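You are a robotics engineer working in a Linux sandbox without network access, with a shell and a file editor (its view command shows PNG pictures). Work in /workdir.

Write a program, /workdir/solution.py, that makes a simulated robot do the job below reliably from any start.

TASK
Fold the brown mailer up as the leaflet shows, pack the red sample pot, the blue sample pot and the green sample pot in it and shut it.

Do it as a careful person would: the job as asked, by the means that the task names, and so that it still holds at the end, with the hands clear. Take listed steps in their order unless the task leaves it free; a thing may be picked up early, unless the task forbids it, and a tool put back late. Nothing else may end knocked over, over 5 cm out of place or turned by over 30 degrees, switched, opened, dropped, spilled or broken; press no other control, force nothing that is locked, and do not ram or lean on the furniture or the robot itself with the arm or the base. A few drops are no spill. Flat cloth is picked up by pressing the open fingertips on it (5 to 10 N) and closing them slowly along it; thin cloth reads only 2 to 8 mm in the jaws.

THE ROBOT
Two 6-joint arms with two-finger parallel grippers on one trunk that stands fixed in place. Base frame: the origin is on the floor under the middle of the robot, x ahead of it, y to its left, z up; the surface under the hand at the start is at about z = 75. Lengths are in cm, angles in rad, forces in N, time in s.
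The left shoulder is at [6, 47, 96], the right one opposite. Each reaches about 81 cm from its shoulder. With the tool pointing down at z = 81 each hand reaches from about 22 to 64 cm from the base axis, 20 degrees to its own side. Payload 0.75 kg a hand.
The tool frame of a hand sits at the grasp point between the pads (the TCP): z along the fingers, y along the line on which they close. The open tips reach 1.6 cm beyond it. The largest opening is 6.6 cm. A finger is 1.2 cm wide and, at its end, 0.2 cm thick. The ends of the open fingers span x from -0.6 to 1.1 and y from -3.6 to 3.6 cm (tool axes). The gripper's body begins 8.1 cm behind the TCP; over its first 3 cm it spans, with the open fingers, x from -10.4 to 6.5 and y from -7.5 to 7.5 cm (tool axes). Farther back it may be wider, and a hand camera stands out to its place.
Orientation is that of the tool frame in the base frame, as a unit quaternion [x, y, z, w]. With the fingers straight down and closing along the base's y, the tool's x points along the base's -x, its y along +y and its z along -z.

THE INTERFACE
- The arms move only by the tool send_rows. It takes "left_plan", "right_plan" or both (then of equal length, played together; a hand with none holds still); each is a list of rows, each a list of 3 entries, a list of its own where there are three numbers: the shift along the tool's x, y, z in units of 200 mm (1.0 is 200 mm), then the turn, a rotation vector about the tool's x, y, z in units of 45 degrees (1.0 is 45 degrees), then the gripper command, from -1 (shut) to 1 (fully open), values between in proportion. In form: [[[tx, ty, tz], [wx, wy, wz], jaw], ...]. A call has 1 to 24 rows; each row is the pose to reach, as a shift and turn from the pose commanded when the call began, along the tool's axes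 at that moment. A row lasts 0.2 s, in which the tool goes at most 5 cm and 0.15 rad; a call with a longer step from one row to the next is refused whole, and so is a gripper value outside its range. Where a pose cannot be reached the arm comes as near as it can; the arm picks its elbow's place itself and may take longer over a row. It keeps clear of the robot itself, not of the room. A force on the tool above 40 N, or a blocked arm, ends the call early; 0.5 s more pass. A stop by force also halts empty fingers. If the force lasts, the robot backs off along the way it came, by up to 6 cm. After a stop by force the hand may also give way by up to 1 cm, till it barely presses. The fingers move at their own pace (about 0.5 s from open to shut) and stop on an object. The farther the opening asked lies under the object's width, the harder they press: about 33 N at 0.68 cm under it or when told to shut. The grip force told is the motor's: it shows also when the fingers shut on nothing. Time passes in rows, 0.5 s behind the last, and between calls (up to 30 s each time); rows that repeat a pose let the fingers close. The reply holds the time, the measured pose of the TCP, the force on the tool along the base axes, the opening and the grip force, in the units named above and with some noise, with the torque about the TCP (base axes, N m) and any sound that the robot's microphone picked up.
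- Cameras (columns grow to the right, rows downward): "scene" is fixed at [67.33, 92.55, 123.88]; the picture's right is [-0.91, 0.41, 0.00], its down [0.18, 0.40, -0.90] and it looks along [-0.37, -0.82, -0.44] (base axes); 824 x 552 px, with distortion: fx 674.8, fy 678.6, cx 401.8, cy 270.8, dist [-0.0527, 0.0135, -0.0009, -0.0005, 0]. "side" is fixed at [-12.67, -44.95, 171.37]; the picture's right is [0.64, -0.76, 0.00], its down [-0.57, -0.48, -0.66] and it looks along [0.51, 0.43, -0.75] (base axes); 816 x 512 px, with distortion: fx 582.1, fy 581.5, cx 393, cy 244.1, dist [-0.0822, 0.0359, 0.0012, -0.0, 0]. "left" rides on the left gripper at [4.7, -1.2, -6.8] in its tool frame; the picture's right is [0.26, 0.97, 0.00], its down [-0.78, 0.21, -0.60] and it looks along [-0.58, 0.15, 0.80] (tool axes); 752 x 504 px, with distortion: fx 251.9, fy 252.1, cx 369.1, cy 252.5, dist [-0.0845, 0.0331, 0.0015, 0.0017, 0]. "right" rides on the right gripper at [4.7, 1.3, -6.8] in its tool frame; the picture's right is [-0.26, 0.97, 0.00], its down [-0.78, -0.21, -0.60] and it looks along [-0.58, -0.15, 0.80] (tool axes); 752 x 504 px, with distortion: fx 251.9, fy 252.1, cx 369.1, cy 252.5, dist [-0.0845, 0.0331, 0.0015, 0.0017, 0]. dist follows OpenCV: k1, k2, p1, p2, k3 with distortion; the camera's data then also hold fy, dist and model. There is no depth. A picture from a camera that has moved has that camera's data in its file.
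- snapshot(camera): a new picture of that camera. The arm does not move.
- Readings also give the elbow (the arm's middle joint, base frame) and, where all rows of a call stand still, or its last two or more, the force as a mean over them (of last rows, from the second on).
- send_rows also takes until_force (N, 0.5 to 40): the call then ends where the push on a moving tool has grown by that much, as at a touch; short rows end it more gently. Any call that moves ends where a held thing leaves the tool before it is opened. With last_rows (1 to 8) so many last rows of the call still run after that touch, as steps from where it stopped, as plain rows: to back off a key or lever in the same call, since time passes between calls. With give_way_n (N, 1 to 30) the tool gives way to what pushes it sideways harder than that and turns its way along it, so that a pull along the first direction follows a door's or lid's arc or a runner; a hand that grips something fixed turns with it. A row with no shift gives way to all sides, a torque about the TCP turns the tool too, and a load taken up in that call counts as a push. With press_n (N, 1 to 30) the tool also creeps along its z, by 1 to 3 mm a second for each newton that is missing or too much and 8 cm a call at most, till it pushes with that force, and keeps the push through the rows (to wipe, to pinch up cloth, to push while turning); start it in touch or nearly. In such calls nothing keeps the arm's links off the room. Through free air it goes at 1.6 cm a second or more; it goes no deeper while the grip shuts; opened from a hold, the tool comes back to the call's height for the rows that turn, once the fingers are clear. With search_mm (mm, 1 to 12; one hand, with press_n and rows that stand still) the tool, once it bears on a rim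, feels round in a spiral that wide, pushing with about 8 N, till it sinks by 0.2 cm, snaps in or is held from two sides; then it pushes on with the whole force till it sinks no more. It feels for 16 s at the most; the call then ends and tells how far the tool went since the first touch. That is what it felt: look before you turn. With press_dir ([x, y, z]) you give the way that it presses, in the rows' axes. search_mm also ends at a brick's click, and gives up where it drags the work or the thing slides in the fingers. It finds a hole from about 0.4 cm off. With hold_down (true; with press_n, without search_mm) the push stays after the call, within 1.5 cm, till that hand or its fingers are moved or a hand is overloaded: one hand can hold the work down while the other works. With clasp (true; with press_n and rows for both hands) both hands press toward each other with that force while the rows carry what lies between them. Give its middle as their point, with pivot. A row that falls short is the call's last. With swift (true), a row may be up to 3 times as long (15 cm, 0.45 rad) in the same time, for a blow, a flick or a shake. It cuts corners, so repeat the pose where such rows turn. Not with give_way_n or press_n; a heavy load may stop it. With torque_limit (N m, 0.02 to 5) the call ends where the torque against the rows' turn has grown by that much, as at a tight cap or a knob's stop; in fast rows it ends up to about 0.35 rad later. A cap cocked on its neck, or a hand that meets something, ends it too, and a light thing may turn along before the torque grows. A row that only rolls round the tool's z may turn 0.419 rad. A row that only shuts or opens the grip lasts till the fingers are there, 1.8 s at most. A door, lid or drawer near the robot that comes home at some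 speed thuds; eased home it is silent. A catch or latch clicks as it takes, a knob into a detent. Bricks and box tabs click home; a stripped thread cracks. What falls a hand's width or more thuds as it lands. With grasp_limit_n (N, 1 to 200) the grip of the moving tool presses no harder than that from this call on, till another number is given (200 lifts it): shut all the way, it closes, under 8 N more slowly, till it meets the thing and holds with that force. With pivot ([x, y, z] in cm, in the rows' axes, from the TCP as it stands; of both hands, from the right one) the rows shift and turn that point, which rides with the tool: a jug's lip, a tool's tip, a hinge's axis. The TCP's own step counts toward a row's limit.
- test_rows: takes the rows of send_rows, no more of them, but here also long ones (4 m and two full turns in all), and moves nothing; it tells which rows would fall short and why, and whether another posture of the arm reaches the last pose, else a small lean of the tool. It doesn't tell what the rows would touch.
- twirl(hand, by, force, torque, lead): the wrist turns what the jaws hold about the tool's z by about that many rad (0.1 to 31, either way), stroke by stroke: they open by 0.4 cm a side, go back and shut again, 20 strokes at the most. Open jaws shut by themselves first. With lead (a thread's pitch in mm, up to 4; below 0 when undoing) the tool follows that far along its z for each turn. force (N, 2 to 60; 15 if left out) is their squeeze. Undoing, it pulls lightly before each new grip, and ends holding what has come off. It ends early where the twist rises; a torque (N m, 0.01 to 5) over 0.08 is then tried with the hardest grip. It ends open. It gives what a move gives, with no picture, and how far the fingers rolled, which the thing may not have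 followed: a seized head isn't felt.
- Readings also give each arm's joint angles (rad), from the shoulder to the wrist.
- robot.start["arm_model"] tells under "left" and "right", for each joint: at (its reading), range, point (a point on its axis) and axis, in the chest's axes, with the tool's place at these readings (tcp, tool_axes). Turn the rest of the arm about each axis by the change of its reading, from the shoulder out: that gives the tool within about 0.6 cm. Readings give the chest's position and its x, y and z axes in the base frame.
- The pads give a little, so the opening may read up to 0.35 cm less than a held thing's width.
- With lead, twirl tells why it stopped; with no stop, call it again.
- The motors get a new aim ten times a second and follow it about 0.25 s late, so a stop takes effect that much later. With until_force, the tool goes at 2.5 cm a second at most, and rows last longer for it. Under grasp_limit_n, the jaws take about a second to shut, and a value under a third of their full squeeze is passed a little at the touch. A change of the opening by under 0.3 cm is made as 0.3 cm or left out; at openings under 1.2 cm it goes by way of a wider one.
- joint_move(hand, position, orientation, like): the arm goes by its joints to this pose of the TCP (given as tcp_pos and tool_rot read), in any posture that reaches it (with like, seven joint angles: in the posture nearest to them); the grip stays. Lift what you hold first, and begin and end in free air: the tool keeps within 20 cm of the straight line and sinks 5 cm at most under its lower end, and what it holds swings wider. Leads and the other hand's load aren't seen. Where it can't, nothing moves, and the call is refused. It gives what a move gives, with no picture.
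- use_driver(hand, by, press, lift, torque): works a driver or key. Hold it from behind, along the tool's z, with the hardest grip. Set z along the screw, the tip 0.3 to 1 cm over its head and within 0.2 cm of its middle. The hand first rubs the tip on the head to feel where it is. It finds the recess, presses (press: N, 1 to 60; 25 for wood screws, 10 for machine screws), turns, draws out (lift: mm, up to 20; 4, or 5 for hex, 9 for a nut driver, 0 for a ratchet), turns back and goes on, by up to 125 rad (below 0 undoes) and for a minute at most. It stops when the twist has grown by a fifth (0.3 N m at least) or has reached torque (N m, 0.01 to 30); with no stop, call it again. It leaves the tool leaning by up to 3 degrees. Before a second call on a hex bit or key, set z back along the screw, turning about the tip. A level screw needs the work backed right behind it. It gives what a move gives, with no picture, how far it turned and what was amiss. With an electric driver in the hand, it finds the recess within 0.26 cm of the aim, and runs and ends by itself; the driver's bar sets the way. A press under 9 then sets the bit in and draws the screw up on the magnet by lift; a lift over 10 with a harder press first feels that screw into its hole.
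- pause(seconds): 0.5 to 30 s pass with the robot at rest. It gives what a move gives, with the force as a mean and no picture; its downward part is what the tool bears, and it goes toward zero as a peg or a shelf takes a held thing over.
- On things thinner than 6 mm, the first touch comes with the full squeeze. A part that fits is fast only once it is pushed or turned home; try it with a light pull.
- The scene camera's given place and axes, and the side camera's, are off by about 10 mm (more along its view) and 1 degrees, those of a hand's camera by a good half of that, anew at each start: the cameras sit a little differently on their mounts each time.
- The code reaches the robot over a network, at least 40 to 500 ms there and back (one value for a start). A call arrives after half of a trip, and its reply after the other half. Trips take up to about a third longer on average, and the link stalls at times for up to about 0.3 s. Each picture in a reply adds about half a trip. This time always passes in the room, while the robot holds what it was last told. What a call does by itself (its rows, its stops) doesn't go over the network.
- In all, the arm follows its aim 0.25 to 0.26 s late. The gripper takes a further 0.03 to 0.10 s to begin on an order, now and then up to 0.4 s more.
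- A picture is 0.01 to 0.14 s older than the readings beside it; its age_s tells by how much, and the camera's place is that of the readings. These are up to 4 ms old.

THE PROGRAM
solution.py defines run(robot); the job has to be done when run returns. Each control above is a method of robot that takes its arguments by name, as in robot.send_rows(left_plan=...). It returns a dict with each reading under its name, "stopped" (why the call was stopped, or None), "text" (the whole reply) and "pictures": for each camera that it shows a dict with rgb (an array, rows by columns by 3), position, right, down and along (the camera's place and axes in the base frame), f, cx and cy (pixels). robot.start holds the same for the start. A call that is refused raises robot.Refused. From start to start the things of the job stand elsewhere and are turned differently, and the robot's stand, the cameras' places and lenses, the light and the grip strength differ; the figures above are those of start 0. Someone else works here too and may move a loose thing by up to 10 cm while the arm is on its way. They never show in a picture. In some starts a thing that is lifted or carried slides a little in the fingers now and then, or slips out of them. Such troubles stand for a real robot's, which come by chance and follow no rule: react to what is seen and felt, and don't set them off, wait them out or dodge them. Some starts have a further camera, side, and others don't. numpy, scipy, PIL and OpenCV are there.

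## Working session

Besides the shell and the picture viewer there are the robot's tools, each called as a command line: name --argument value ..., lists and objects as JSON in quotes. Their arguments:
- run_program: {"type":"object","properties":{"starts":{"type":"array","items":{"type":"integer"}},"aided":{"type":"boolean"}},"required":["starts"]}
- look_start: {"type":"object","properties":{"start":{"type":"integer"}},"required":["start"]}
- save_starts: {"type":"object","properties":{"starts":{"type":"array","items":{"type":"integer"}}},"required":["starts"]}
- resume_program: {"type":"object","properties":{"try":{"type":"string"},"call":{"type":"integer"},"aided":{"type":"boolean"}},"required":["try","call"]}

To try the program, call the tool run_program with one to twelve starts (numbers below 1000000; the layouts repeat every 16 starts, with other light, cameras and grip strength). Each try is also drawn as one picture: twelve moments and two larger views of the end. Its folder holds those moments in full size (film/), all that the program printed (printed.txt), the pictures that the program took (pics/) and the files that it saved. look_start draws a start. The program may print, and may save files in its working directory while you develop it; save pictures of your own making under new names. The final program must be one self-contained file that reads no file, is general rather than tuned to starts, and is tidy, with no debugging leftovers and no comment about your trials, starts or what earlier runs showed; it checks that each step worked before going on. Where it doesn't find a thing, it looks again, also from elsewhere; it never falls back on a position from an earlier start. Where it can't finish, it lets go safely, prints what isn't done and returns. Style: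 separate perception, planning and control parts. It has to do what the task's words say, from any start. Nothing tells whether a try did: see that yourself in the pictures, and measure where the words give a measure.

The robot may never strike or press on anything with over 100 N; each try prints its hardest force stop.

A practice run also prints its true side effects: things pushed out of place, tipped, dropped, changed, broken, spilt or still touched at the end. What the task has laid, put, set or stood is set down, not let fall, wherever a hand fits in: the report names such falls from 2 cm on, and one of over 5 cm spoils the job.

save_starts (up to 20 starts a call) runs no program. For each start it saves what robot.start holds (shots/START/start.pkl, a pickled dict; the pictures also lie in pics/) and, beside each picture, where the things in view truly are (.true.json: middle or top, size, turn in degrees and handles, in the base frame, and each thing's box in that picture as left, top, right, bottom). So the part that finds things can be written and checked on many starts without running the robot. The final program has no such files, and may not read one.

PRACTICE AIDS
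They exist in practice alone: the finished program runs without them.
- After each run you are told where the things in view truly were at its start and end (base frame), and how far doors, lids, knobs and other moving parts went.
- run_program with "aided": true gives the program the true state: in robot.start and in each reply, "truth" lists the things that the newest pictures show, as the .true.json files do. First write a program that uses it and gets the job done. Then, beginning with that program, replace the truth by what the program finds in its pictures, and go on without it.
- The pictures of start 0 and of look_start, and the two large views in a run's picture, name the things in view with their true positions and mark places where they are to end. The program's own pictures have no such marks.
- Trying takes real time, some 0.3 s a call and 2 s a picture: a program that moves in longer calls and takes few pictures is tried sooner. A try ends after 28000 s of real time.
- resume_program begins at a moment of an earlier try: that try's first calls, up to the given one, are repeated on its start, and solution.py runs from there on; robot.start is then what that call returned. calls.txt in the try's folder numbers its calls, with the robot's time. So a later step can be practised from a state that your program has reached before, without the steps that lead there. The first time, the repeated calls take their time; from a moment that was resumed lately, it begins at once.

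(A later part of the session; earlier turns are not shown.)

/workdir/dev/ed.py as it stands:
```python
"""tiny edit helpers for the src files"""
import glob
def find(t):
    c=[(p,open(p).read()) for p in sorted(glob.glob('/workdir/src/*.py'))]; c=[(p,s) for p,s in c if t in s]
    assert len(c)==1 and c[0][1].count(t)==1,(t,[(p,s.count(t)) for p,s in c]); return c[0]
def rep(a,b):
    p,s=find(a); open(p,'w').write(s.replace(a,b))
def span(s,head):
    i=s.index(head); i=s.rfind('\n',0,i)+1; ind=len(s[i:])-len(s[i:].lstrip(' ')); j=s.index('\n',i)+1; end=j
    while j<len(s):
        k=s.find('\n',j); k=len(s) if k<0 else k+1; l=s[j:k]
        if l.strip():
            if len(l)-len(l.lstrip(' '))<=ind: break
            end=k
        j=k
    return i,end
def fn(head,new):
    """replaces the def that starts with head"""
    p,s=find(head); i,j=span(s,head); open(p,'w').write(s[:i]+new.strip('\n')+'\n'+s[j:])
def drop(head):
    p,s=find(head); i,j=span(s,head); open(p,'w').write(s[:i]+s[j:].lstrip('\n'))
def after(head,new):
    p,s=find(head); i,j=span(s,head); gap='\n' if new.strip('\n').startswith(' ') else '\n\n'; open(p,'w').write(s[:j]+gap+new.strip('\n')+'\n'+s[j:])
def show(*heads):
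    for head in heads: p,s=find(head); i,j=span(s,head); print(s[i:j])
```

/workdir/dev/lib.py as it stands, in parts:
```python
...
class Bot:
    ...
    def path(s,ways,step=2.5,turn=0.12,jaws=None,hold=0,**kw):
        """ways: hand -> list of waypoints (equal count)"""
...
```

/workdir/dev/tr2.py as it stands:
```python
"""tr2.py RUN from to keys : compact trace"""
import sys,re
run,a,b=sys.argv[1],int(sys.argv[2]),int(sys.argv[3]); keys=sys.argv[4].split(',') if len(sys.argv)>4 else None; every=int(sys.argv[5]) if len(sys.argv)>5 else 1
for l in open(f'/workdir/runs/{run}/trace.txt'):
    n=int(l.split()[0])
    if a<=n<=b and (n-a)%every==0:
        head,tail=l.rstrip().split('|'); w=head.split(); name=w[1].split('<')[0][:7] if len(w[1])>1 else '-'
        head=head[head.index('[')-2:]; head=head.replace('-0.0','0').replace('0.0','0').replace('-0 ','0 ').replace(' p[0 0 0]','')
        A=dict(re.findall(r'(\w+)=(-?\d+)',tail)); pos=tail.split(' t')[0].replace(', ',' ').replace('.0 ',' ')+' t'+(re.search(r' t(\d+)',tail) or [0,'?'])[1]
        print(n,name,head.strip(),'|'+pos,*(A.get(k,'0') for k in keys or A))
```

```bash
cd /workdir; cat dev/harness.py; cat dev/lg.sh; sh dev/lg.sh 075_start66 8 10; cat dev/evalv.py; cat dev/looks.py
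```

```text
"""runs stages of the job with logging; saves a state after each for resuming"""
import sys,traceback
sys.path.insert(0,'/workdir/dev')
from dv import *
import job
TRUE={'front':'front wall','back':'back wall','lid':'lid','tuck':'tuck flap'}
for w in HANDS: TRUE.update({w+' back ear':w+' back ear',w+' front ear':w+' front ear',w+' wing':w+' lid wing',w+' outer':w+' outer wall',w+' top':w+' wall top',w+' inner':w+' inner wall'})
def short(k): return ''.join(x[0] for x in k.split()) if ' ' in k else k
def angs(A): return ' '.join(f'{short(k)}={v:.0f}' for k,v in A.items() if abs(v)>1.4)
class Spy:
    def __init__(s,robot): s.r=robot; s.start=robot.start; s.Refused=robot.Refused; s.n=0; s.truth={}; s.t=0
    def __getattr__(s,name):
        def f(**kw):
            try: r=getattr(s.r,name)(**kw)
            except s.Refused as e:
                print('  REFUSED',name,str(e)[:80],*( [kw['hand'],G['job'].hands[kw['hand']].readings(),np.array(kw['like'])[JOINTS],'other',G['job'].room.other(G['job'].hands[kw['hand']]).readings()] if name=='joint_move' else [])); raise
            s.n+=1; s.t=r.get('time_s',s.t)
            for t in r.get('truth') or []: s.truth[t['name'].replace('brown mailer ','')]=t; t['n']=s.n
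            if 'press_n' in kw and G.get('presstext',0)<2: G['presstext']=G.get('presstext',0)+1; print('  PRESS',r['text'][:600].replace('\n',' | '))
            if name!='snapshot':
                extra=[l for l in r['text'].split('\n') if l and not l.startswith(('left_','right_','chest','time_s','left joints','right joints','stopped','stops so far'))]
                if extra or r['stopped']: print(f'  [{s.n}] {name}',r['stopped'],[e[:150] for e in extra])
            return r
        return f
G=dict(pic=0,verbose=False)
def tru():
    s=G['spy']; t=s.truth.get('brown mailer')
    if not t: return ''
    return f"TRUE {t['centre']} {t['yaw']+90} tilt{t['tilt']} "+angs({k:s.truth[v]['now'] for k,v in TRUE.items() if v in s.truth and 'now' in s.truth[v]})
def save(v,m,cam=None,tag=''):
    G['pic']+=1; cv2.imwrite(f"o{G['pic']:03d}.jpg",cv2.putText(draw(v,m,cam),f"{G['pic']} {tag}",(5,20),0,0.7,(255,255,0),2)[...,::-1])
def say(hand,tag=''):
    j=G['job']; M=j.mailer.place; R=M[:3,:3].T
    print(f"  [{G['spy'].n}] {tag} {hand.name[0]} tip",apply(inverse(M),hand.tip()[:3,3]).round(1),'err',(R@hand.error()).round(1),'felt',(R@hand.felt()).round(0),'w',hand.width())
def snap(*cams):
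    j=G['job']
    for c in cams:
        v=j.view(j.hands[c]) if c in HANDS else j.link.view(c); save(v,j.mailer,tag=c)
    print('  ',tru())
def wrap(owner,name,after):
    f=getattr(owner,name)
    def g(*a,**k):
        r=f(*a,**k)
        try: after(r,*a,**k)
        except Exception as e: print('  HOOK',name,repr(e)[:150])
        return r
    setattr(owner,name,g)
def after_fit(f,views,guess,*a,**k):
    if sys._getframe(2).f_code.co_name not in ('find_blank','mailer_stays','locate_camera') and not G.get('allfits'): return
    if k.get('camera_slack') is LOOSE_CAMERA:
        if f.match<=0.96 or f.edges<=110: print(f'  poor shot {f.match:.2f} {f.edges}'); save(views[0],f.mailer,f.cameras[0],'shot')
        return
    for v,c in zip(views,f.cameras): save(v,f.mailer,c)
    pickle.dump((views,guess,a,k),open(f"fit{G['pic']:03d}.pkl",'wb')) if G.get('keep') else None
    print(f"  [{G['spy'].n}] fit#{G['pic']} m={f.match:.2f} e={f.edges}",xyh(f.mailer.place).round(1),angs(f.mailer.angles),'|',tru())
def after_look(f,view,*a):
    save(view,f.mailer,f.cameras[0]); pickle.dump((view,a),open(f"look{G['pic']:03d}.pkl",'wb')) if G.get('keep') else None
    print(f"  [{G['spy'].n}] look#{G['pic']} m={f.match:.2f} e={f.edges}",xyh(f.mailer.place).round(1),'z%.1f'%(f.mailer.place[2,3]+0.15),'tilt',tilt(f.mailer.place),angs(f.mailer.angles),'|',tru())
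def instrument():
    wrap(job,'fit_mailer',after_fit)
    wrap(job,'recognise',after_look)
    wrap(job,'fit_offsets',lambda r,*a: print('  offsets',*[np.degrees(o).round(1) for o in r[0].values()],xyh(r[1]),'misfit %.1f'%r[2].max(),'|',tru()))
    wrap(job.Room,'choose_place',lambda r,*a,**k: print('  place',xyh(r[0])))
    wrap(job.Hand,'follow',lambda r,h,*a,**k: say(h,sys._getframe(2).f_code.co_name[:9]) if G['verbose'] else None)
    wrap(job.Hand,'grip',lambda r,h: say(h,'grip F=%.0f'%h.read('grip_force')))
def go(robot,stages,state=None,verbose=False,keep=False):
    sys.stdout=open('log.txt','w',buffering=1); spy=G['spy']=Spy(robot); G['verbose']=verbose; G['keep']=keep; instrument()
    if state:
        j,spy.n,spy.truth=pickle.load(open(state,'rb')); j.link.robot=spy; j.link.reply=robot.start
    else: j=Job(spy)
    G['job']=j
    for i,st in enumerate(stages):
        t0=time.process_time()
        try: exec(st,dict(globals(),j=j,L=j.left,R=j.right)) if isinstance(st,str) else st(j)
        except Exception as e:
            tb=traceback.extract_tb(e.__traceback__); print('FAILED',st,repr(e),[f'{t.name}:{t.lineno}' for t in tb[2:]])
            j.link.robot=None; pickle.dump((j,spy.n,spy.truth),open('fail.pkl','wb')); j.link.robot=spy
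            try: snap('scene')
            except Exception: pass
            return
        j.link.wait(0.5); j.link.robot=None; rep=j.link.reply; pickle.dump((j,spy.n,spy.truth),open(f's{spy.n}.pkl','wb')); j.link.robot=spy
        print(f'== {st if isinstance(st,str) else st.__name__} done: call {spy.n} t={spy.t:.0f} cpu={time.process_time()-t0:.0f}')
def tilt(T): return np.degrees(np.arcsin([T[2,0],T[2,1]])).round(1)
def hs(h): print('   hand rot err',np.degrees(G['job'].mailer.place[:3,:3].T@difference(h.way.pose,h.tip())[3:]).round(1),'fit tilt',tilt(G['job'].mailer.place),'z %.1f'%G['job'].mailer.place[2,3],'w',h.width(),h.read('grip_force'))
def steps(first=0,last=99,tries=1):
    """the job's steps as stages"""
    def stage(i):
        def f(j):
            name,step=j.steps()[i]
            if tries==1: step()
            elif not j.attempt(step,tries): raise Trouble('gave up')
        f.__name__=f'step{i}'; return f
    return [stage(i) for i in range(first,min(last+1,15))]
wrap(job.Job,'leave_flap',lambda r,*a: None) if 0 else None
def before(owner,name,f0):
    f=getattr(owner,name)
    def g(*a,**k):
        try: f0(*a,**k)
        except TimeoutError: raise
        except Exception as e: print('  HOOK',name,repr(e)[:150])
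        return f(*a,**k)
    setattr(owner,name,g)
def peek(j,h,*a):
    if G['verbose']: hs(h); snap('scene')
before(job.Job,'let_go',peek)
before(job.Hand,'let_up',lambda h: peek(None,h))
def watch(hand,ways,cams,every=2,**k):
    """follows a path in pieces, with pictures"""
    for i in range(0,len(ways),every): hand.follow(ways[i:i+every],**k); say(hand,f'w{i}'); snap(*cams)
_leave=job.Job.leave_flap
def leave_flap(h,ways):
    say(h,'pinched F=%.1f'%h.read('grip_force')); snap(h.name) if G['verbose'] else None
    _leave(h,ways)
job.Job.leave_flap=staticmethod(leave_flap)
def lock_test(j,side):
    h=j.hand_on(side); snap(h.name); say(h,'before')
    h.squeeze(8); say(h,'sq F=%.1f'%h.read('grip_force')); snap(h.name)
    for f in (8,14,20,26):
        h.change(push=-f*UP,rest=3); say(h,f'push{f} F=%.1f'%h.read('grip_force')); snap(h.name)
    h.squeeze(200); say(h,'full F=%.1f'%h.read('grip_force')); snap(h.name)
    h.change(push=np.zeros(3)); j.let_go(h); j.look_from(side)
def tail(side):
    def f(j):
        j.roll_strip(side); assert j.mailer.rolled(side); j.room.mailer=j.mailer.folded(strip_shape(side,90,270))
        if not j.latched(side): j.press_strip(side); snap(j.hand_on(side).name)
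    f.__name__=f'tail{side}'; return f
def loud(j): G['verbose']=True
def calm(j): G['verbose']=False
def log(h,tag):
    say(h,tag+' F=%.1f %s'%(h.read('grip_force'),h.read('contact_force'))); j=G['job']; save(j.view(h),j.mailer,tag=tag); T=G['spy'].truth
    print('       ',[T[k]['now'] for k in ('back wall',h.name+' back ear',h.name+' outer wall',h.name+' wall top',h.name+' inner wall')])
_change=job.Hand.change
def change(h,*a,**k):
    if sys._getframe(1).f_code.co_name=='settle': open('settle.txt','a').write(repr((G['spy'].n,h.name,h.q.tolist(),(h.q-h.joints()).tolist(),h.drift.tolist(),h.motors.tolist(),h.readings().tolist()))+'\n')
    _change(h,*a,**k)
job.Hand.change=change
_settle=job.Hand.settle
def settle(h,tol=0.15):
    e0=h.error(); n=G['spy'].n; v=G['verbose']; G['verbose']=False; _settle(h,tol); G['verbose']=v; who=sys._getframe(1).f_code.co_name
    open('settle.txt','a').write(repr((-G['spy'].n,h.name,h.q.tolist(),(h.q-h.joints()).tolist(),h.drift.tolist(),h.motors.tolist(),h.readings().tolist()))+'\n')
    if np.linalg.norm(h.error())>0.4: print(f'  [{n}] settle {who} {e0.round(1)} -> {h.error().round(1)} in {G["spy"].n-n}')
job.Hand.settle=settle
def on_trouble(j):
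    e=sys.exc_info()[1]; spy=G['spy']
    if e is None: return
    print(f'  !! [{spy.n}] t={spy.t:.0f}','>'.join(t.name for t in traceback.extract_tb(e.__traceback__)[1:]))
    j.link.robot=None; pickle.dump((j,spy.n,spy.truth),open(f't{spy.n}.pkl','wb')); j.link.robot=spy
    if j.mailer is not None: snap('scene')
    if spy.t>G.get('tmax',1e9): raise TimeoutError
before(job.Job,'clear_hands',on_trouble)
def limit(t):
    def tmax(j): G['tmax']=t
    return tmax
def brief():
    s=G['spy']; t=s.truth.get('brown mailer')
    return '' if not t else f"{t['centre'][:2]} {t['yaw']+90} t{t['tilt']} "+angs({k:s.truth[v]['now'] for k,v in TRUE.items() if v in s.truth and 'now' in s.truth[v]})
def trace(r,link,control,**k):
    j=G.get('job')
    if j is None or j.mailer is None or control=='joint_move': return
    names=[]; f=sys._getframe(2)
    while f and len(names)<2:
        if f.f_code.co_filename.endswith('job.py') and f.f_code.co_name not in('follow','change','shift','play','wait'): names.append(f.f_code.co_name)
        f=f.f_back
    M=j.mailer.place; R=M[:3,:3].T; s=''
    for h in j.hands.values():
        if h.name+'_plan' in k: G['last']=h.name
    h=j.hands[G.get('last','left')]; v=lambda x,n=1: ' '.join(f'{a:.{n}f}' for a in x)
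    open('trace.txt','a').write(f"{G['spy'].n} {'<'.join(names)} {h.name[0]} [{v(apply(inverse(M),h.tip()[:3,3]))}] e[{v(R@h.error())}] p[{v(R@h.way.push,0)}] w{h.width():.2f} F{h.read('grip_force'):.0f} f[{v(h.read('contact_force'),0)}] | {brief()}\n")
wrap(job.Link,'call',trace)
def true_angles():
    s=G['spy']; return {k:s.truth[v]['now'] for k,v in TRUE.items() if v in s.truth and 'now' in s.truth[v]}
def cheat(j): j.room.mailer=j.mailer.folded(true_angles())

def fixing(j):
    """gross errors of a look are told and put right"""
    rec=job.recognise
    def recognise(view,guesses,hinges,freedom):
        f=rec(view,guesses,hinges,freedom); s=G['spy']; A=f.mailer.angles
        T={k:s.truth[v]['now'] for k,v in TRUE.items() if v in s.truth and 'now' in s.truth[v] and s.truth[v]['n']==s.n}
        bad={k:(round(A[k]),v) for k,v in T.items() if k in hinges and abs(A[k]-v)>(9 if k in('front','back') else 18) and not k.endswith(('top','inner'))}
        for w in HANDS:
            if w+' top' in hinges and w+' top' in T and w+' inner' in T and abs(A[w+' top']+A[w+' inner']-T[w+' top']-T[w+' inner'])>22:
                bad|={k:(round(A[k]),T[k]) for k in (w+' top',w+' inner')}
        if bad and f.match>0.95: print('  WRONG',bad); f=f._replace(mailer=f.mailer.folded({k:v for k,(_,v) in bad.items()}))
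        return f
    job.recognise=recognise
def watching(j):
    """a picture at every other station of the back ears and the rolls"""
    fo=job.Hand.follow
    def follow(h,*a,**k):
        fo(h,*a,**k); f=sys._getframe(1)
        try:
            if f.f_code.co_name=='insist':
                G['st']=G.get('st',0)+1; up=f.f_back; top=up.f_back
                if G['st']%2 and (up.f_code.co_name=='roll_strip' or top.f_code.co_name=='push_ear' and top.f_locals['end']>0 and h.name=='right'): h.link.robot.snapshot(camera=h.name)
        except Exception as e: print('  HOOK watching',repr(e)[:150])
    job.Hand.follow=follow
# lg.sh RUN_startS from-step [to-step]
grep -v "settle\|grip F\|^   TRUE\|PRESS\|pinched" runs/$1/log.txt | sed -n "/step$2 done/,/step${3:-99} done/p" | sed -e 's/m=.*| TRUE/T/' -e 's/, 75\.[0-9]\]/]/' -e 's/ (the readings.*//' -e 's/stopped in //' | cut -c1-${W:-170}
== step8 done: call 532 t=903 cpu=1
  [547] look#24 T [36.3, 15.0, 76.7] 1.0 tilt10 front=90 back=90 lbe=96 lfe=94 lo=52 lt=31 li=2 rbe=90 rfe=90 ro=90 rt=82 ri=98
  place [38. 16.  0.]
  [578] look#25 T [37.3, 16.2] 1.0 tilt0 front=90 back=90 lbe=96 lfe=93 lo=50 lt=31 rbe=90 rfe=90 ro=90 rt=82 ri=98
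  [604] send_rows row 2 (left hand): the held thing left the tool; the commanded pose is now the measured one []
  [612] send_rows None ['heard: click, click']
  [621] look#26 T [37.3, 16.1] 1.0 tilt0 front=90 back=90 lbe=90 lfe=90 lo=90 lt=81 li=99 rbe=90 rfe=90 ro=90 rt=82 ri=98
  [656] look#27 T [37.3, 16.1] 1.0 tilt0 front=90 back=90 lbe=90 lfe=90 lo=90 lt=82 li=98 rbe=90 rfe=90 ro=90 rt=82 ri=98
Trouble: the left wall does not stay rolled in.
  !! [656] t=1091 lock_side
  [674] look#29 T [37.0, 15.5] 2.0 tilt0 front=90 back=90 lbe=90 lfe=90 lo=90 lt=82 li=98 rbe=90 rfe=90 ro=90 rt=82 ri=98
  place [37.64 15.43  2.18]
  [693] look#30 T [37.0, 15.7] 3.0 tilt0 front=90 back=90 lbe=90 lfe=90 lo=90 lt=82 li=98 rbe=90 rfe=90 ro=90 rt=82 ri=98
== step9 done: call 694 t=1141 cpu=6
  place [37.   21.56 -2.  ]
  [712] look#31 T [36.3, 20.4] -2.0 tilt0 front=90 back=90 lbe=90 lfe=90 lo=90 lt=82 li=98 rbe=90 rfe=90 ro=90 rt=82 ri=98
  [752] fit#32 T [36.3, 20.4] -2.0 tilt0 front=90 back=90 lbe=90 lfe=90 lo=90 lt=82 li=98 rbe=90 rfe=90 ro=90 rt=82 ri=98
== step10 done: call 760 t=1239 cpu=4
"""re-runs recognise on saved looks: python3 dev/evalv.py pattern..."""
import sys; sys.path.insert(0,'/workdir/dev')
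import os; os.environ['OMP_NUM_THREADS']=os.environ['OPENBLAS_NUM_THREADS']='1'
from looks import *
from multiprocessing import Pool
cv2.setNumThreads(1)
def key(A): 
    K={n:A.get(n,0) for n in PANELS if not n.endswith(('top','inner'))}
    for s in SIDE_NAMES.values(): K[s+' bend']=A.get(s+' top',0)+A.get(s+' inner',0)
    return K
def one(k):
    try: v,g,hi,fr=load(k)
    except Exception as e: return None
    t=time.time(); f=recognise(v,g,hi,fr); a,b=key(f.mailer.angles),key(k['true'])
    bad={n:(round(a[n]),round(b[n])) for n in a if abs(a[n]-b[n])>(6 if n in('front','back') else 14) and (n in hi or n.replace('bend','top') in hi)}
    d=np.linalg.norm(f.mailer.place[:2,3]-k['centre'][:2])
    return k['name'],k['match'],f.match,bad,d,time.time()-t
if __name__=='__main__':
    L=[k for p in sys.argv[1:] for k in looks(p)]
    R=[r for r in Pool(2).map(one,L,4) if r]
    for n,m0,m,bad,d,t in R:
        if bad or m<0.96 or d>1.3: print(n,m0,'%.2f'%m,bad,'d%.1f'%d)
    print(len(R),'mean time',np.mean([r[-1] for r in R]).round(2),'max',np.max([r[-1] for r in R]).round(1))
"""the saved looks with their truth"""
import sys,re; sys.path.insert(0,'/workdir/dev')
from dv import *
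SHORT={(''.join(x[0] for x in k.split()) if ' ' in k else k):k for k in PANELS}
def parse(s): return {SHORT[k]:float(v) for k,v in re.findall(r'(\w+)=(-?\d+)',s) if k in SHORT}
def looks(pattern):
    out=[]
    for f in sorted(glob.glob(f'/workdir/runs/{pattern}/log.txt')):
        d=os.path.dirname(f)
        for l in open(f):
            m=re.search(r'look#(\d+) m=(\S+) e=(\d+) \[(.*?)\].*?\](.*)\| TRUE \[(.*?)\] (\S+) tilt(\S+)(.*)',l)
            if m and os.path.exists(p:=f'{d}/look{int(m[1]):03d}.pkl'):
                out.append(dict(name=f'{os.path.basename(d)}#{m[1]}',path=p,match=float(m[2]),fit=parse(m[5]),true=parse(m[9]),centre=eval(m[6]),heading=float(m[7]),tilt=float(m[8])))
    return out
def load(k):
    view,(guesses,hinges,freedom)=pickle.load(open(k['path'],'rb')); return view,guesses,hinges,freedom
def angs(A): return ' '.join(f'{s}={A[k]:.0f}' for s,k in SHORT.items() if abs(A.get(k,0))>1.4)
_load=load
def load(k):
    r=_load(k); v=r[0]; v.slope=np.stack(np.gradient(np.log(v.light+10))[::-1],-1); return r
def byname(n): return next(k for k in looks(n.split('_')[0]+'*') if k['name']==n)
def crop(v,m,im,w=400,h=300):
    c=v.project(m.point(0,0,3)).astype(int); x0=int(np.clip(c[0]-w/2,0,752-w)); y0=int(np.clip(c[1]-h/2,0,504-h)); return im[y0:y0+h,x0:x0+w]
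def show(names,cols=3,width=560):
    ims=[]
    for n in names:
        k=byname(n); v,g,hi,fr=load(k); f=recognise(v,g,hi,fr); print(n,'%.3f'%f.match,'guess',angs(g[0].angles),'| fit',angs(f.mailer.angles),'| true',angs(k['true']))
        ims.append(crop(v,f.mailer,draw(v,f.mailer,f.cameras[0])))
    montage(ims,cols,width)
```

```bash
cd /workdir; for s in 65 66 67 69 71 72 74 75; do echo "== $s"; grep -E "look#|heard|Trouble|WRONG|step[5689] done" runs/075_start$s/log.txt | sed -n '/step8 done/,/step9 done/p' | sed -E 's/e=[0-9]+ \[[^]]*\] z[0-9.]+ tilt \[[^]]*\]//; s/\| TRUE.*tilt[0-9]+/| T/; s/(rbe|rfe|ro|rt|ri|front|back)=[-0-9]+ ?//g' | cut -c1-150; done; python3 -c "
import sys; sys.path.insert(0,'dev')
from ed import *
show('def strip_roll','def roll_push','def strip_pinch','def strip_presses')"
```

```text
== 65
== step8 done: call 514 t=992 cpu=1
  [527] look#23 m=0.99  lbe=92 lfe=90 lo=51 lt=27 li=7 | T lbe=92 lfe=96 lo=51 lt=31 li=2 
  [552] look#24 m=0.98  lbe=92 lfe=90 lo=51 lt=25 li=7 | T lbe=92 lfe=96 lo=50 lt=31 
  [594] look#25 m=1.00  lbe=92 lfe=90 lo=53 lt=63 li=33 | T lbe=89 lfe=89 lo=52 lt=58 li=44 
Trouble: the left arm has no room for its path.
  [610] look#27 m=1.00  lbe=92 lfe=90 lo=52 lt=64 li=33 | T lbe=89 lfe=89 lo=51 lt=58 li=44 
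  [630] look#28 m=0.98  lbe=92 lfe=90 lo=52 lt=63 li=34 | T lbe=89 lfe=89 lo=51 lt=58 li=44 
Trouble: the left arm has no room for its path.
  [648] look#30 m=1.00  lbe=92 lfe=90 lo=51 lt=64 li=34 | T lbe=89 lfe=89 lo=51 lt=58 li=44 
  [668] look#31 m=0.98  lbe=92 lfe=90 lo=51 lt=63 li=34 | T lbe=89 lfe=89 lo=51 lt=58 li=44 
Trouble: the left arm has no room for its path.
FAILED <function steps.<locals>.stage.<locals>.f at 0x7f4bd70d6b60> Trouble('gave up') []
== 66
== step8 done: call 532 t=903 cpu=1
  [547] look#24 m=0.99  lbe=92 lfe=90 lo=50 lt=28 li=8 | T lbe=96 lfe=94 lo=52 lt=31 li=2 
  [578] look#25 m=1.00  lbe=92 lfe=90 lo=50 lt=25 li=8 | T lbe=96 lfe=93 lo=50 lt=31 
  [612] send_rows None ['heard: click, click']
  [621] look#26 m=1.00  lbe=92 lfe=90 lo=90 lt=84 li=75 | T lbe=90 lfe=90 lo=90 lt=81 li=99 
  [656] look#27 m=1.00  lbe=92 lfe=90 lo=91 lt=84 li=75 | T lbe=90 lfe=90 lo=90 lt=82 li=98 
Trouble: the left wall does not stay rolled in.
  [674] look#29 m=0.99  lbe=92 lfe=90 lo=91 lt=86 li=82 | T lbe=90 lfe=90 lo=90 lt=82 li=98 
  [693] look#30 m=1.00  lbe=92 lfe=90 lo=91 lt=86 li=82 | T lbe=90 lfe=90 lo=90 lt=82 li=98 
== step9 done: call 694 t=1141 cpu=6
== 67
== step8 done: call 535 t=950 cpu=1
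  [548] look#25 m=0.97  lbe=91 lfe=92 lo=52 lt=25 li=12 | T lbe=96 lfe=95 lo=52 lt=33 li=2 
  [571] look#26 m=0.97  lbe=91 lfe=92 lo=51 lt=22 li=12 | T lbe=96 lfe=95 lo=51 lt=33 
  [613] look#27 m=0.99  lbe=91 lfe=92 lo=52 lt=64 li=35 | T lbe=89 lfe=90 lo=52 lt=58 li=50 
Trouble: the left arm has no room for its path.
  [630] look#29 m=0.99  lbe=91 lfe=92 lo=53 lt=65 li=36 | T lbe=89 lfe=90 lo=52 lt=58 li=50 
  [650] look#30 m=0.97  lbe=91 lfe=92 lo=53 lt=65 li=36 | T lbe=89 lfe=90 lo=52 lt=58 li=50 
Trouble: the left arm has no room for its path.
  [667] look#32 m=0.99  lbe=91 lfe=92 lo=53 lt=65 li=36 | T lbe=89 lfe=90 lo=51 lt=58 li=50 
  [688] look#33 m=0.96  lbe=91 lfe=92 lo=53 lt=66 li=38 | T lbe=89 lfe=90 lo=51 lt=58 li=50 
  [719] send_rows None ['heard: click, click']
  [728] look#34 m=1.00  lbe=91 lfe=92 lo=90 lt=84 li=75 | T lbe=90 lfe=90 lo=90 lt=81 li=98 
  [764] look#35 m=0.98  lbe=91 lfe=92 lo=88 lt=86 li=80 | T lbe=90 lfe=90 lo=90 lt=82 li=97 
Trouble: the left wall does not stay rolled in.
FAILED <function steps.<locals>.stage.<locals>.f at 0x7f1f9ae76980> Trouble('gave up') []
== 69
== step8 done: call 544 t=1053 cpu=1
  [558] look#24 m=0.99  lbe=96 lfe=90 lo=51 lt=28 li=8 | T lbe=92 lfe=95 lo=52 lt=33 li=2 
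  [584] look#25 m=0.99  lbe=96 lfe=90 lo=50 lt=26 li=8 | T lbe=91 lfe=95 lo=50 lt=33 
  [617] send_rows None ['heard: click, click']
  [626] look#26 m=0.99  lbe=96 lfe=90 lo=85 lt=84 li=75 | T lbe=90 lfe=90 lo=90 lt=80 li=99 
  [658] look#27 m=0.99  lbe=96 lfe=90 lo=85 lt=84 li=75 | T lbe=90 lfe=90 lo=90 lt=82 li=98 
Trouble: the left wall does not stay rolled in.
  [676] look#29 m=1.00  lbe=96 lfe=90 lo=85 lt=86 li=80 | T lbe=90 lfe=90 lo=90 lt=82 li=98 
  [695] look#30 m=0.99  lbe=96 lfe=90 lo=85 lt=82 li=71 | T lbe=90 lfe=90 lo=90 lt=82 li=98 
  [731] look#31 m=0.99  lbe=96 lfe=90 lo=85 lt=84 li=75 | T lbe=90 lfe=90 lo=90 lt=83 li=96 
  [763] look#32 m=0.99  lbe=96 lfe=90 lo=85 lt=84 li=75 | T lbe=90 lfe=90 lo=90 lt=83 li=96 
Trouble: the left wall does not stay rolled in.
  [781] look#34 m=1.00  lbe=96 lfe=90 lo=85 lt=86 li=82 | T lbe=90 lfe=90 lo=90 lt=83 li=96 
  [803] look#35 m=0.99  lbe=96 lfe=90 lo=85 lt=86 li=82 | T lbe=90 lfe=90 lo=90 lt=83 li=96 
  [839] look#36 m=0.99  lbe=96 lfe=90 lo=88 lt=85 li=77 | T lbe=90 lfe=90 lo=90 lt=84 li=95 
  [873] look#37 m=0.99  lbe=96 lfe=90 lo=87 lt=84 li=75 | T lbe=90 lfe=90 lo=90 lt=84 li=95 
Trouble: the left wall does not stay rolled in.
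FAILED <function steps.<locals>.stage.<locals>.f at 0x7fe66b86a980> Trouble('gave up') []
== 71
== step8 done: call 588 t=1108 cpu=1
  [601] look#29 m=0.98  lbe=92 lfe=88 lo=51 lt=24 li=8 | T lbe=90 lfe=94 lo=52 lt=29 li=2 
  [628] look#30 m=0.97  lbe=92 lfe=88 lo=51 lt=23 li=8 | T lbe=90 lfe=94 lo=51 lt=29 
  [660] send_rows None ['heard: click, click']
  [669] look#31 m=1.00  lbe=92 lfe=88 lo=87 lt=85 li=77 | T lbe=90 lfe=90 lo=90 lt=82 li=98 
  [703] look#32 m=0.99  lbe=92 lfe=88 lo=87 lt=84 li=75 | T lbe=90 lfe=90 lo=90 lt=82 li=97 
Trouble: the left wall does not stay rolled in.
  [721] look#34 m=0.99  lbe=92 lfe=88 lo=87 lt=87 li=84 | T lbe=90 lfe=90 lo=90 lt=82 li=97 
  [741] look#35 m=0.97  lid=-2 lbe=108 lfe=87 lo=87 lt=87 li=84 | T lbe=90 lfe=90 lo=90 lt=82 li=97 
== step9 done: call 742 t=1369 cpu=7
== 72
== step8 done: call 631 t=1070 cpu=4
  [641] look#33 m=0.97  lid=-2 lbe=98 lfe=96 lw=2 | T lbe=96 lfe=96 
  [656] look#34 m=0.98  lid=-2 lbe=98 lfe=96 lw=2 lo=52 lt=24 li=7 | T lbe=96 lfe=96 lo=52 lt=30 li=2 
  [681] look#35 m=0.98  lid=-2 lbe=98 lfe=96 lw=2 lo=51 lt=24 li=7 | T lbe=96 lfe=96 lo=50 lt=30 li=2 
  [722] look#36 m=0.99  lid=-2 lbe=98 lfe=96 lw=2 lo=52 lt=69 li=45 | T lbe=87 lfe=90 lo=52 lt=54 li=52 
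Trouble: the left arm has no room for its path.
  [742] look#38 m=0.97  lid=-2 lbe=99 lfe=96 lo=53 lt=64 li=33 | T lbe=87 lfe=90 lo=52 lt=54 li=52 
Trouble: a move was stopped: stopped in row 3 (right hand): the force on the tool passed its limit at 41 N (the readings are from after the stop); the
  [779] look#40 m=0.95  lid=-2 lbe=99 lfe=96 lw=3 lo=51 lt=64 li=33 | T lbe=87 lfe=90 lo=50 lt=53 li=52 
Trouble: a move was stopped: stopped in row 4 (right hand): the force on the tool passed its limit at 40 N (the readings are from after the stop); the
FAILED <function steps.<locals>.stage.<locals>.f at 0x7feb4e01e980> Trouble('gave up') []
== 74
== step8 done: call 525 t=1047 cpu=1
  [539] look#25 m=0.99  lbe=92 lfe=92 lo=52 lt=20 li=13 | T lbe=95 lfe=96 lo=52 lt=30 li=2 
  [564] look#26 m=1.00  lbe=92 lfe=92 lo=51 lt=20 li=13 | T lbe=95 lfe=96 lo=50 lt=30 
  [598] send_rows None ['heard: click, click']
  [607] look#27 m=1.00  lbe=92 lfe=92 lo=89 lt=85 li=77 | T lbe=90 lfe=90 lo=90 lt=80 li=99 
  [642] look#28 m=1.00  lbe=92 lfe=92 lo=90 lt=84 li=75 | T lbe=90 lfe=90 lo=90 lt=81 li=98 
Trouble: the left wall does not stay rolled in.
  [661] look#30 m=0.99  lbe=92 lfe=92 lo=90 lt=89 li=88 | T lbe=90 lfe=90 lo=90 lt=81 li=98 
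  [682] look#31 m=1.00  lbe=92 lfe=92 lo=90 lt=89 li=88 | T lbe=90 lfe=90 lo=90 lt=81 li=98 
== step9 done: call 683 t=1320 cpu=6
== 75
== step8 done: call 470 t=794 cpu=1
  [486] look#21 m=1.00  lbe=92 lfe=84 lo=53 lt=25 li=2 | T lbe=90 lfe=91 lo=51 lt=26 li=2 
  [511] look#22 m=0.99  lbe=92 lfe=84 lo=50 lt=26 li=2 | T lbe=89 lfe=91 lo=50 lt=26 li=2 
  [555] look#23 m=0.99  lbe=92 lfe=84 lo=52 lt=63 li=33 | T lbe=89 lfe=89 lo=52 lt=58 li=42 
Trouble: the left arm has no room for its path.
  [575] look#25 m=1.00  lbe=92 lfe=84 lo=52 lt=64 li=33 | T lbe=89 lfe=89 lo=51 lt=58 li=42 
  [596] look#26 m=0.99  lbe=92 lfe=84 lo=51 lt=62 li=33 | T lbe=89 lfe=89 lo=51 lt=58 li=42 
Trouble: the left arm has no room for its path.
  [616] look#28 m=1.00  lbe=92 lfe=84 lo=52 lt=64 li=33 | T lbe=89 lfe=89 lo=51 lt=58 li=42 
  [636] look#29 m=0.99  lbe=92 lfe=84 lo=51 lt=62 li=32 | T lbe=89 lfe=89 lo=51 lt=58 li=42 
Trouble: the left arm has no room for its path.
FAILED <function steps.<locals>.stage.<locals>.f at 0x7f2aace0a980> Trouble('gave up') []
def strip_roll(side, outer=53, inner=84, tilt=27):
    """Rolls a side strip, raised to these angles, over the ears, till its tabs are just short of the base.

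    One that is half rolled already is first pushed upright by the outer finger, with the hand tilted."""
    if inner - outer < 90:
        upright = max(inner + 105 - outer, 135)
        ways = [roll_push(side, *station) for station in np.linspace((outer, inner), (90, upright), 6)]
        away = -on_inner_wall(side, outer, inner, 0, 0)[1]
        shifts = (2 * away + 4 * UP, 1.5 * away)
    else:
        upright, R, ways = min(inner + 88 - outer, 215), rot_exp([-side * np.radians(tilt), 0, 0]) @ leaning(0, 20, 180), []
        for angle in np.linspace(outer - 2, 90, 5):
            c, s = cos_sin(angle)
            pad = np.array([0.6, side * (STRIP_HINGE + 5.4 * c + 0.2), 5.4 * s])
            ways.append(Way(pose(R, pad - R[:, 1] * np.sign(R[1, 1]) * side * OPEN / 2), OPEN, np.array([0, -side * 2.5 * s, 0])))
        ways += [between(ways[-1], roll_push(side, 90, upright), share) for share in (0.35, 0.7, 1)]
        shifts = (np.array([0, side, 0]) - 4 * R[:, 2], np.array([0, side, 0]))
    ways += [roll_push(side, 90, angle) for angle in range(150, 241, 15) if angle > upright + 4]
    return [Way(shifted(ways[0].pose, shift), ways[0].width) for shift in shifts] + ways

def roll_push(side, outer, inner):
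    """One fingertip pushes the inner wall over, while the other keeps outside the outer wall."""
    point, onward = on_inner_wall(side, outer, inner, 0.6, np.interp(inner, [100, 230], [3.5, 3.9]))
    point = point - onward * np.interp(inner, [80, 120, 180], [0.8, 0.2, 0])
    beyond = STRIP_HINGE + WALL * cos_sin(outer)[0] + np.interp(inner, [195, 215, 250], [1.0, 0.6, 0.2])
    width = max(beyond - point[1] * side, 1.4 if inner < 200 else 0)
    inward = np.interp(outer, [50, 90], [0, 1.5]) * np.interp(inner, [205, 230], [1, 0])
    down = np.interp(inner, [110, 190, 230, 255], [0, 3, 2.5, 0])
    return Way(pose(leaning(0, 20, 180), point + [0, side * width / 2, 0]), width, np.array([0, -side * inward, -down]))

def strip_pinch(side):
    return [roll_push(side, 90, angle) for angle in (255, 270)]

def strip_presses(side):
    """Ways for the shut fingertips to get just over the top of a rolled side wall."""
    spot = [0.5, side * (STRIP_HINGE - 0.5), WALL + CARD + 1]
    return [approach(Way(pose(leaning(azimuth, 20, roll), spot), 0.0), 3)
            for azimuth, roll in ((0, 90), (0, -90), (-90 * side, 0), (-90 * side, 180))]
```

```bash
cd /workdir; for x in "65 572 590" "67 591 609" "72 700 718" "75 531 551"; do set -- $x; echo "== $1"; python3 dev/tr2.py 075_start$1 $2 $3 front,back,lfe,lbe,lo,lt,li | grep -v "travel\|view_fr\|draw_ba"; done
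```

```text
== 65
573 insist l [0.7 8.0 4.0] e[-0.1 -0.2 0] p[1 1 -2] w4.03 F0 f[-1 -3 5] | [36.8 15.3] 0.0 t0 90 90 92 92 89 98 35
574 insist l [0.9 8.3 3.4] e[-0.2 -0.2 -0.2] p[1 1 -1] w3.17 F1 f[0 -3 6] | [36.8 15.3] 0.0 t0 90 90 91 91 89 98 49
576 roll_st l [0.8 8.4 3.2] e[-0.1 -0.4 0] p[1 1 -1] w3.17 F1 f[1 -2 4] | [36.8 15.3] 0.0 t0 90 90 90 90 89 98 52
577 insist l [0.8 8.5 3.1] e[-0.2 0 -0.3] w2.18 F5 f[2 3 9] | [36.8 15.3] 0.0 t0 90 90 90 90 90 99 61
578 insist l [0.9 8.6 3.1] e[-0.3 0.4 -0.5] p[0 0 -1] w1.98 F25 f[-2 0 20] | [36.8 15.2] 0.0 t0 90 90 90 90 89 96 65
580 roll_st l [1.1 8.5 3.1] e[-0.2 0 -0.1] p[0 0 2] w1.94 F23 f[1 2 -5] | [37 15.2] -1.0 t1 90 90 90 90 89 94 68
581 squeeze l [1.2 8.5 3.2] e[-0.3 0 -0.1] p[0 0 2] w1.85 F10 f[0 2 -6] | [37 15.1] -2.0 t1 90 90 90 90 89 90 75
582 roll_st l [1.0 8.6 3.1] e[0.1 0 0.1] p[0 0 -8] w1.85 F9 f[3 -1 13] | [36.9 15.1] -1.0 t0 90 90 90 90 89 90 75
583 roll_st l [1.0 8.6 3.0] e[0 -0.1 0.1] p[0 0 -12] w1.87 F10 f[6 -4 14] | [36.9 15.1] -1.0 t0 90 90 90 90 89 89 75
584 roll_st l [0.7 8.7 2.8] e[0.3 0 0.2] p[0 0 -16] w1.89 F11 f[5 -4 15] | [36.9 15.2] -1.0 t0 90 90 90 90 89 89 75
585 roll_st l [0.6 8.7 2.8] e[0.2 -0.1 0.1] p[0 0 -16] w1.94 F12 f[9 -6 17] | [36.8 15.2] 0.0 t0 90 90 90 90 89 89 76
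586 roll_st l [0.6 8.7 2.8] e[-0.1 0 0] p[0 0 -3] w1.94 F12 f[0 1 -3] | [36.9 15.2] 0.0 t0 90 90 90 90 89 89 76
587 squeeze l [0.6 8.6 2.8] e[0 0.2 0] p[0 0 -3] w3.06 F0 f[0 -1 -2] | [36.9 15.2] -1.0 t0 90 90 90 90 88 86 68
588 let_go l [0.7 8.4 2.9] e[-0.1 0.2 -0.1] w3.04 F0 f[0 0 -2] | [36.9 15.2] -1.0 t0 90 90 90 89 88 86 66
589 let_go l [0.7 8.3 2.9] e[-0.1 0.3 -0.1] w6.36 F0 f[0 0 -2] | [36.9 15.2] -1.0 t0 90 90 90 89 86 78 57
== 67
592 insist l [0.8 8.1 4.0] e[-0.1 -0.2 0] p[1 1 -2] w4.05 F0 f[0 -2 6] | [37.5 15.8] 1.0 t0 90 90 92 92 89 98 38
593 insist l [0.9 8.3 3.4] e[-0.2 -0.1 -0.2] p[0 1 -1] w3.09 F1 f[0 -3 6] | [37.5 15.8] 1.0 t0 90 90 91 92 89 98 50
595 roll_st l [0.9 8.5 3.2] e[-0.2 -0.3 0] p[0 1 -1] w3.09 F0 f[0 -1 4] | [37.5 15.8] 1.0 t0 90 90 91 91 89 98 54
596 insist l [0.9 8.5 3.2] e[-0.3 -0.1 -0.4] w2.23 F9 f[0 2 16] | [37.5 15.8] 1.0 t0 90 90 91 91 90 99 60
597 insist l [1.0 8.7 3.1] e[-0.4 0.3 -0.5] p[0 0 -1] w1.94 F26 f[0 0 20] | [37.5 15.8] 1.0 t0 90 90 91 91 90 89 74
599 roll_st l [1.1 8.7 3.2] e[-0.1 0 -0.1] p[0 0 2] w1.77 F33 f[-2 4 -5] | [37.6 15.7] 0.0 t0 90 90 91 91 90 83 82
600 squeeze l [1.3 8.7 3.3] e[-0.3 0.1 -0.2] p[0 0 2] w1.73 F10 f[0 3 -5] | [37.7 15.7] 0.0 t1 90 90 91 91 90 82 85
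601 roll_st l [1.1 8.8 3.2] e[0.2 -0.1 0.1] p[0 0 -8] w1.72 F9 f[3 -3 13] | [37.6 15.7] 1.0 t0 90 90 90 90 89 82 85
602 roll_st l [0.9 8.9 3.0] e[0.2 -0.2 0.1] p[0 0 -12] w1.72 F9 f[7 -2 14] | [37.6 15.8] 1.0 t0 90 90 90 90 89 82 85
603 roll_st l [0.7 9.0 2.9] e[0.3 -0.1 0.1] p[0 0 -16] w1.75 F10 f[8 -6 17] | [37.5 15.8] 1.0 t0 90 90 90 90 89 82 85
604 roll_st l [0.5 9.1 2.8] e[0.1 -0.1 0.1] p[0 0 -16] w1.77 F11 f[9 -3 17] | [37.4 15.9] 2.0 t0 90 90 90 90 89 82 86
605 roll_st l [0.5 9.1 2.8] e[0 0 0] p[0 0 -3] w1.77 F10 f[-1 4 -3] | [37.4 15.9] 2.0 t0 90 90 90 90 89 82 86
606 squeeze l [0.7 8.9 3.0] e[-0.2 0.2 -0.2] p[0 0 -3] w2.99 F0 f[0 -3 -1] | [37.5 15.9] 2.0 t0 89 90 90 90 88 80 78
607 let_go l [0.7 8.8 3.0] e[0 0.2 0] w2.98 F0 f[-2 0 -3] | [37.5 15.9] 2.0 t0 89 90 90 90 88 80 76
608 let_go l [0.7 8.7 3.0] e[0 0.2 -0.1] w6.29 F0 f[0 1 -4] | [37.5 15.9] 2.0 t0 89 90 90 89 87 75 63
== 72
700 insist l [0.6 7.7 4.8] e[0 -0.1 0] p[0 1 -2] w4.77 F0 f[-1 -3 6] | [35.1 15.5] -9.0 t0 90 83 96 92 89 85 34
701 insist l [0.6 8.1 3.9] e[0 -0.3 0.1] p[0 1 -1] w3.98 F1 f[0 -2 5] | [35.1 15.6] -9.0 t0 90 84 94 89 88 88 49
703 insist l [0.7 8.2 3.4] e[-0.2 -0.1 -0.1] p[0 1 -0] w3.09 F1 f[1 -3 5] | [35.1 15.6] -9.0 t0 90 84 93 90 89 89 60
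704 roll_st l [0.6 8.4 3.2] e[-0.1 -0.3 0] p[0 1 -0] w3.09 F1 f[0 -1 3] | [35.1 15.6] -9.0 t0 90 84 90 89 89 91 61
705 insist l [0.7 8.4 3.1] e[-0.1 0 -0.3] w1.98 F5 f[1 1 10] | [35.1 15.6] -9.0 t0 90 85 90 91 90 92 71
707 insist l [0.8 8.5 3.0] e[-0.2 0.5 -0.5] p[0 0 -1] w1.78 F26 f[-4 -2 21] | [35.1 15.6] -9.0 t0 90 85 90 91 90 86 79
708 roll_st l [0.9 8.5 3.1] e[-0.2 0 -0.1] p[0 0 2] w1.62 F21 f[2 3 -4] | [35.2 15.5] -10.0 t0 90 85 90 91 90 79 89
709 squeeze l [1.1 8.4 3.3] e[-0.3 0.1 -0.3] p[0 0 2] w1.62 F10 f[2 2 -5] | [35.3 15.4] -10.0 t1 91 85 90 91 90 78 90
710 roll_st l [0.9 8.5 3.1] e[0.1 -0.1 0.2] p[0 0 -8] w1.58 F9 f[6 -3 11] | [35.2 15.5] -9.0 t0 90 85 90 91 90 79 90
711 roll_st l [0.8 8.6 3.1] e[0.1 0 0] p[0 0 -12] w1.58 F9 f[7 -4 14] | [35.2 15.5] -9.0 t0 90 85 90 90 89 80 89
712 roll_st l [0.5 8.7 2.9] e[0.3 -0.1 0.2] p[0 0 -16] w1.60 F10 f[8 -4 14] | [35.1 15.6] -9.0 t0 90 85 90 90 89 80 89
713 roll_st l [0.3 8.7 2.7] e[0.3 -0.1 0.2] p[0 0 -16] w1.62 F10 f[9 -4 14] | [35 15.7] -8.0 t0 90 85 90 90 89 80 89
714 roll_st l [0.3 8.7 2.8] e[0 0 -0.1] p[0 0 -3] w1.62 F10 f[2 3 -1] | [35 15.7] -8.0 t0 90 85 90 90 90 78 91
715 squeeze l [0.3 8.3 2.9] e[0 0.4 -0.2] p[0 0 -3] w3.02 F1 f[0 0 -2] | [35 15.7] -8.0 t0 90 85 89 89 88 76 78
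716 let_go l [0.3 8.0 3.0] e[0 0.2 -0.1] w2.83 F3 f[0 3 -4] | [35 15.6] -9.0 t0 90 85 90 90 90 76 77
717 let_go l [0.3 8.0 3.0] e[-0.1 0.3 -0.1] w6.14 F0 f[1 -1 -3] | [35.1 15.6] -9.0 t0 90 85 90 89 86 69 66
== 75
531 insist l [0.5 7.5 5.8] e[0.1 0.2 0.1] p[0 0 -3] w5.40 F0 f[2 -3 4] | [39.7 13.2] -2.0 t0 90 90 91 90 90 92 10
533 insist l [0.6 7.8 4.7] e[0 -0.1 0.2] p[0 1 -2] w4.80 F0 f[0 -1 5] | [39.7 13.2] -2.0 t0 90 90 90 89 88 98 20
534 insist l [0.7 8.0 4.0] e[-0.1 -0.2 0] p[0 1 -1] w4.00 F1 f[-1 -2 4] | [39.7 13.2] -2.0 t0 90 90 90 90 88 98 35
536 insist l [0.8 8.3 3.5] e[-0.2 -0.2 -0.2] p[0 1 -0] w3.08 F0 f[1 -2 4] | [39.7 13.2] -2.0 t0 90 90 90 90 89 98 48
537 roll_st l [0.7 8.5 3.2] e[-0.1 -0.4 0] p[0 1 -0] w3.08 F0 f[0 -2 4] | [39.7 13.2] -2.0 t0 90 90 90 90 89 98 52
538 insist l [0.8 8.7 3.1] e[-0.2 -0.2 -0.3] w2.12 F13 f[-1 3 15] | [39.7 13.2] -3.0 t0 90 90 90 90 90 98 62
540 insist l [1.0 8.7 3.1] e[-0.3 0.2 -0.6] p[0 0 -1] w1.96 F26 f[-4 2 18] | [39.8 13.1] -3.0 t0 90 90 90 90 90 93 69
541 roll_st l [1.2 8.6 3.2] e[-0.2 0.1 -0.1] p[0 0 2] w1.88 F33 f[-1 1 -4] | [39.9 13.0] -4.0 t1 90 90 90 90 89 92 71
542 squeeze l [1.2 8.6 3.3] e[-0.2 0.1 -0.2] p[0 0 2] w1.92 F11 f[-3 2 -4] | [40 13.0] -4.0 t1 90 90 90 90 89 92 72
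543 roll_st l [1.0 8.7 3.1] e[0.2 -0.1 0.2] p[0 0 -8] w1.92 F12 f[2 0 11] | [39.9 13.1] -3.0 t0 90 90 90 90 89 92 72
544 roll_st l [1.0 8.7 3.1] e[0.1 0 0] p[0 0 -12] w1.92 F11 f[4 -1 16] | [39.8 13.1] -3.0 t0 90 90 90 90 89 91 72
545 roll_st l [0.8 8.8 3.0] e[0.2 -0.1 0.1] p[0 0 -16] w1.92 F11 f[6 -2 17] | [39.8 13.2] -2.0 t0 90 90 90 90 89 91 72
546 roll_st l [0.7 8.9 3.0] e[0.1 -0.1 0.1] p[0 0 -16] w1.92 F10 f[5 -1 17] | [39.7 13.2] -2.0 t0 90 90 90 90 89 91 73
547 roll_st l [0.7 8.9 3.0] e[0 0 0] p[0 0 -3] w1.92 F11 f[-2 0 -4] | [39.7 13.2] -2.0 t0 90 90 90 90 89 91 73
548 squeeze l [0.7 8.7 3.1] e[0 0.2 -0.1] p[0 0 -3] w3.04 F1 f[0 -2 -2] | [39.8 13.2] -2.0 t0 89 90 90 90 89 89 65
549 let_go l [0.8 8.6 3.2] e[-0.1 0.2 -0.1] w3.04 F1 f[-1 0 -2] | [39.8 13.2] -2.0 t0 89 90 90 90 88 89 63
550 let_go l [0.8 8.5 3.3] e[-0.1 0.3 -0.2] w6.32 F0 f[-1 1 -2] | [39.8 13.2] -2.0 t0 89 90 89 89 87 80 54
```

```bash
cd /workdir; for s in 64 65 66 67 69 71 72 74 75 77; do echo "== $s"; grep -E "heard|Trouble|stands" runs/075_start$s/log.txt | cut -c1-70 | head -3; grep -n "roll_strip\|press_strip" runs/075_start$s/trace.txt | grep " r \[" | awk '{print $1}' | cut -d: -f2 | tr '\n' ' ' | sed -E 's/^([0-9]+) .* ([0-9]+) $/\1-\2/'; echo; done
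```

```text
== 64
Trouble: the right arm has no room for its path.
The right wall stands, but its tabs were not heard to click.
Trouble: a move was stopped: stopped in row 3 (right hand): the force 
426-483
== 65
  [419] send_rows None ['heard: click, click']
Trouble: the left arm has no room for its path.
Trouble: the left arm has no room for its path.
351-423
== 66
  [430] send_rows stopped in row 2 (right hand): the held thing left t
  [612] send_rows None ['heard: click, click']
Trouble: the left wall does not stay rolled in.
364-438
== 67
  [439] send_rows None ['heard: click, click']
Trouble: the left arm has no room for its path.
Trouble: the left arm has no room for its path.
370-443
== 69
  [438] send_rows None ['heard: click, click']
  [617] send_rows None ['heard: click, click']
Trouble: the left wall does not stay rolled in.
369-442
== 71
  [488] send_rows None ['heard: click, click']
  [660] send_rows None ['heard: click, click']
Trouble: the left wall does not stay rolled in.
416-492
== 72
Trouble: a move was stopped: stopped in row 4 (right hand): the force 
The right wall stands, but its tabs were not heard to click.
Trouble: a move was stopped: stopped in row 7 (right hand): the force 
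395-502
== 74
  [436] send_rows None ['heard: click, click']
  [598] send_rows None ['heard: click, click']
Trouble: the left wall does not stay rolled in.
367-440
== 75
  [381] send_rows None ['heard: click, click']
Trouble: the left arm has no room for its path.
Trouble: the left arm has no room for its path.
317-385
== 77
The right wall stands, but its tabs were not heard to click.
Trouble: a move was stopped: stopped in row 5 (right hand): the force 
Trouble: a move was stopped: stopped in row 3 (right hand): the force 
355-452
```

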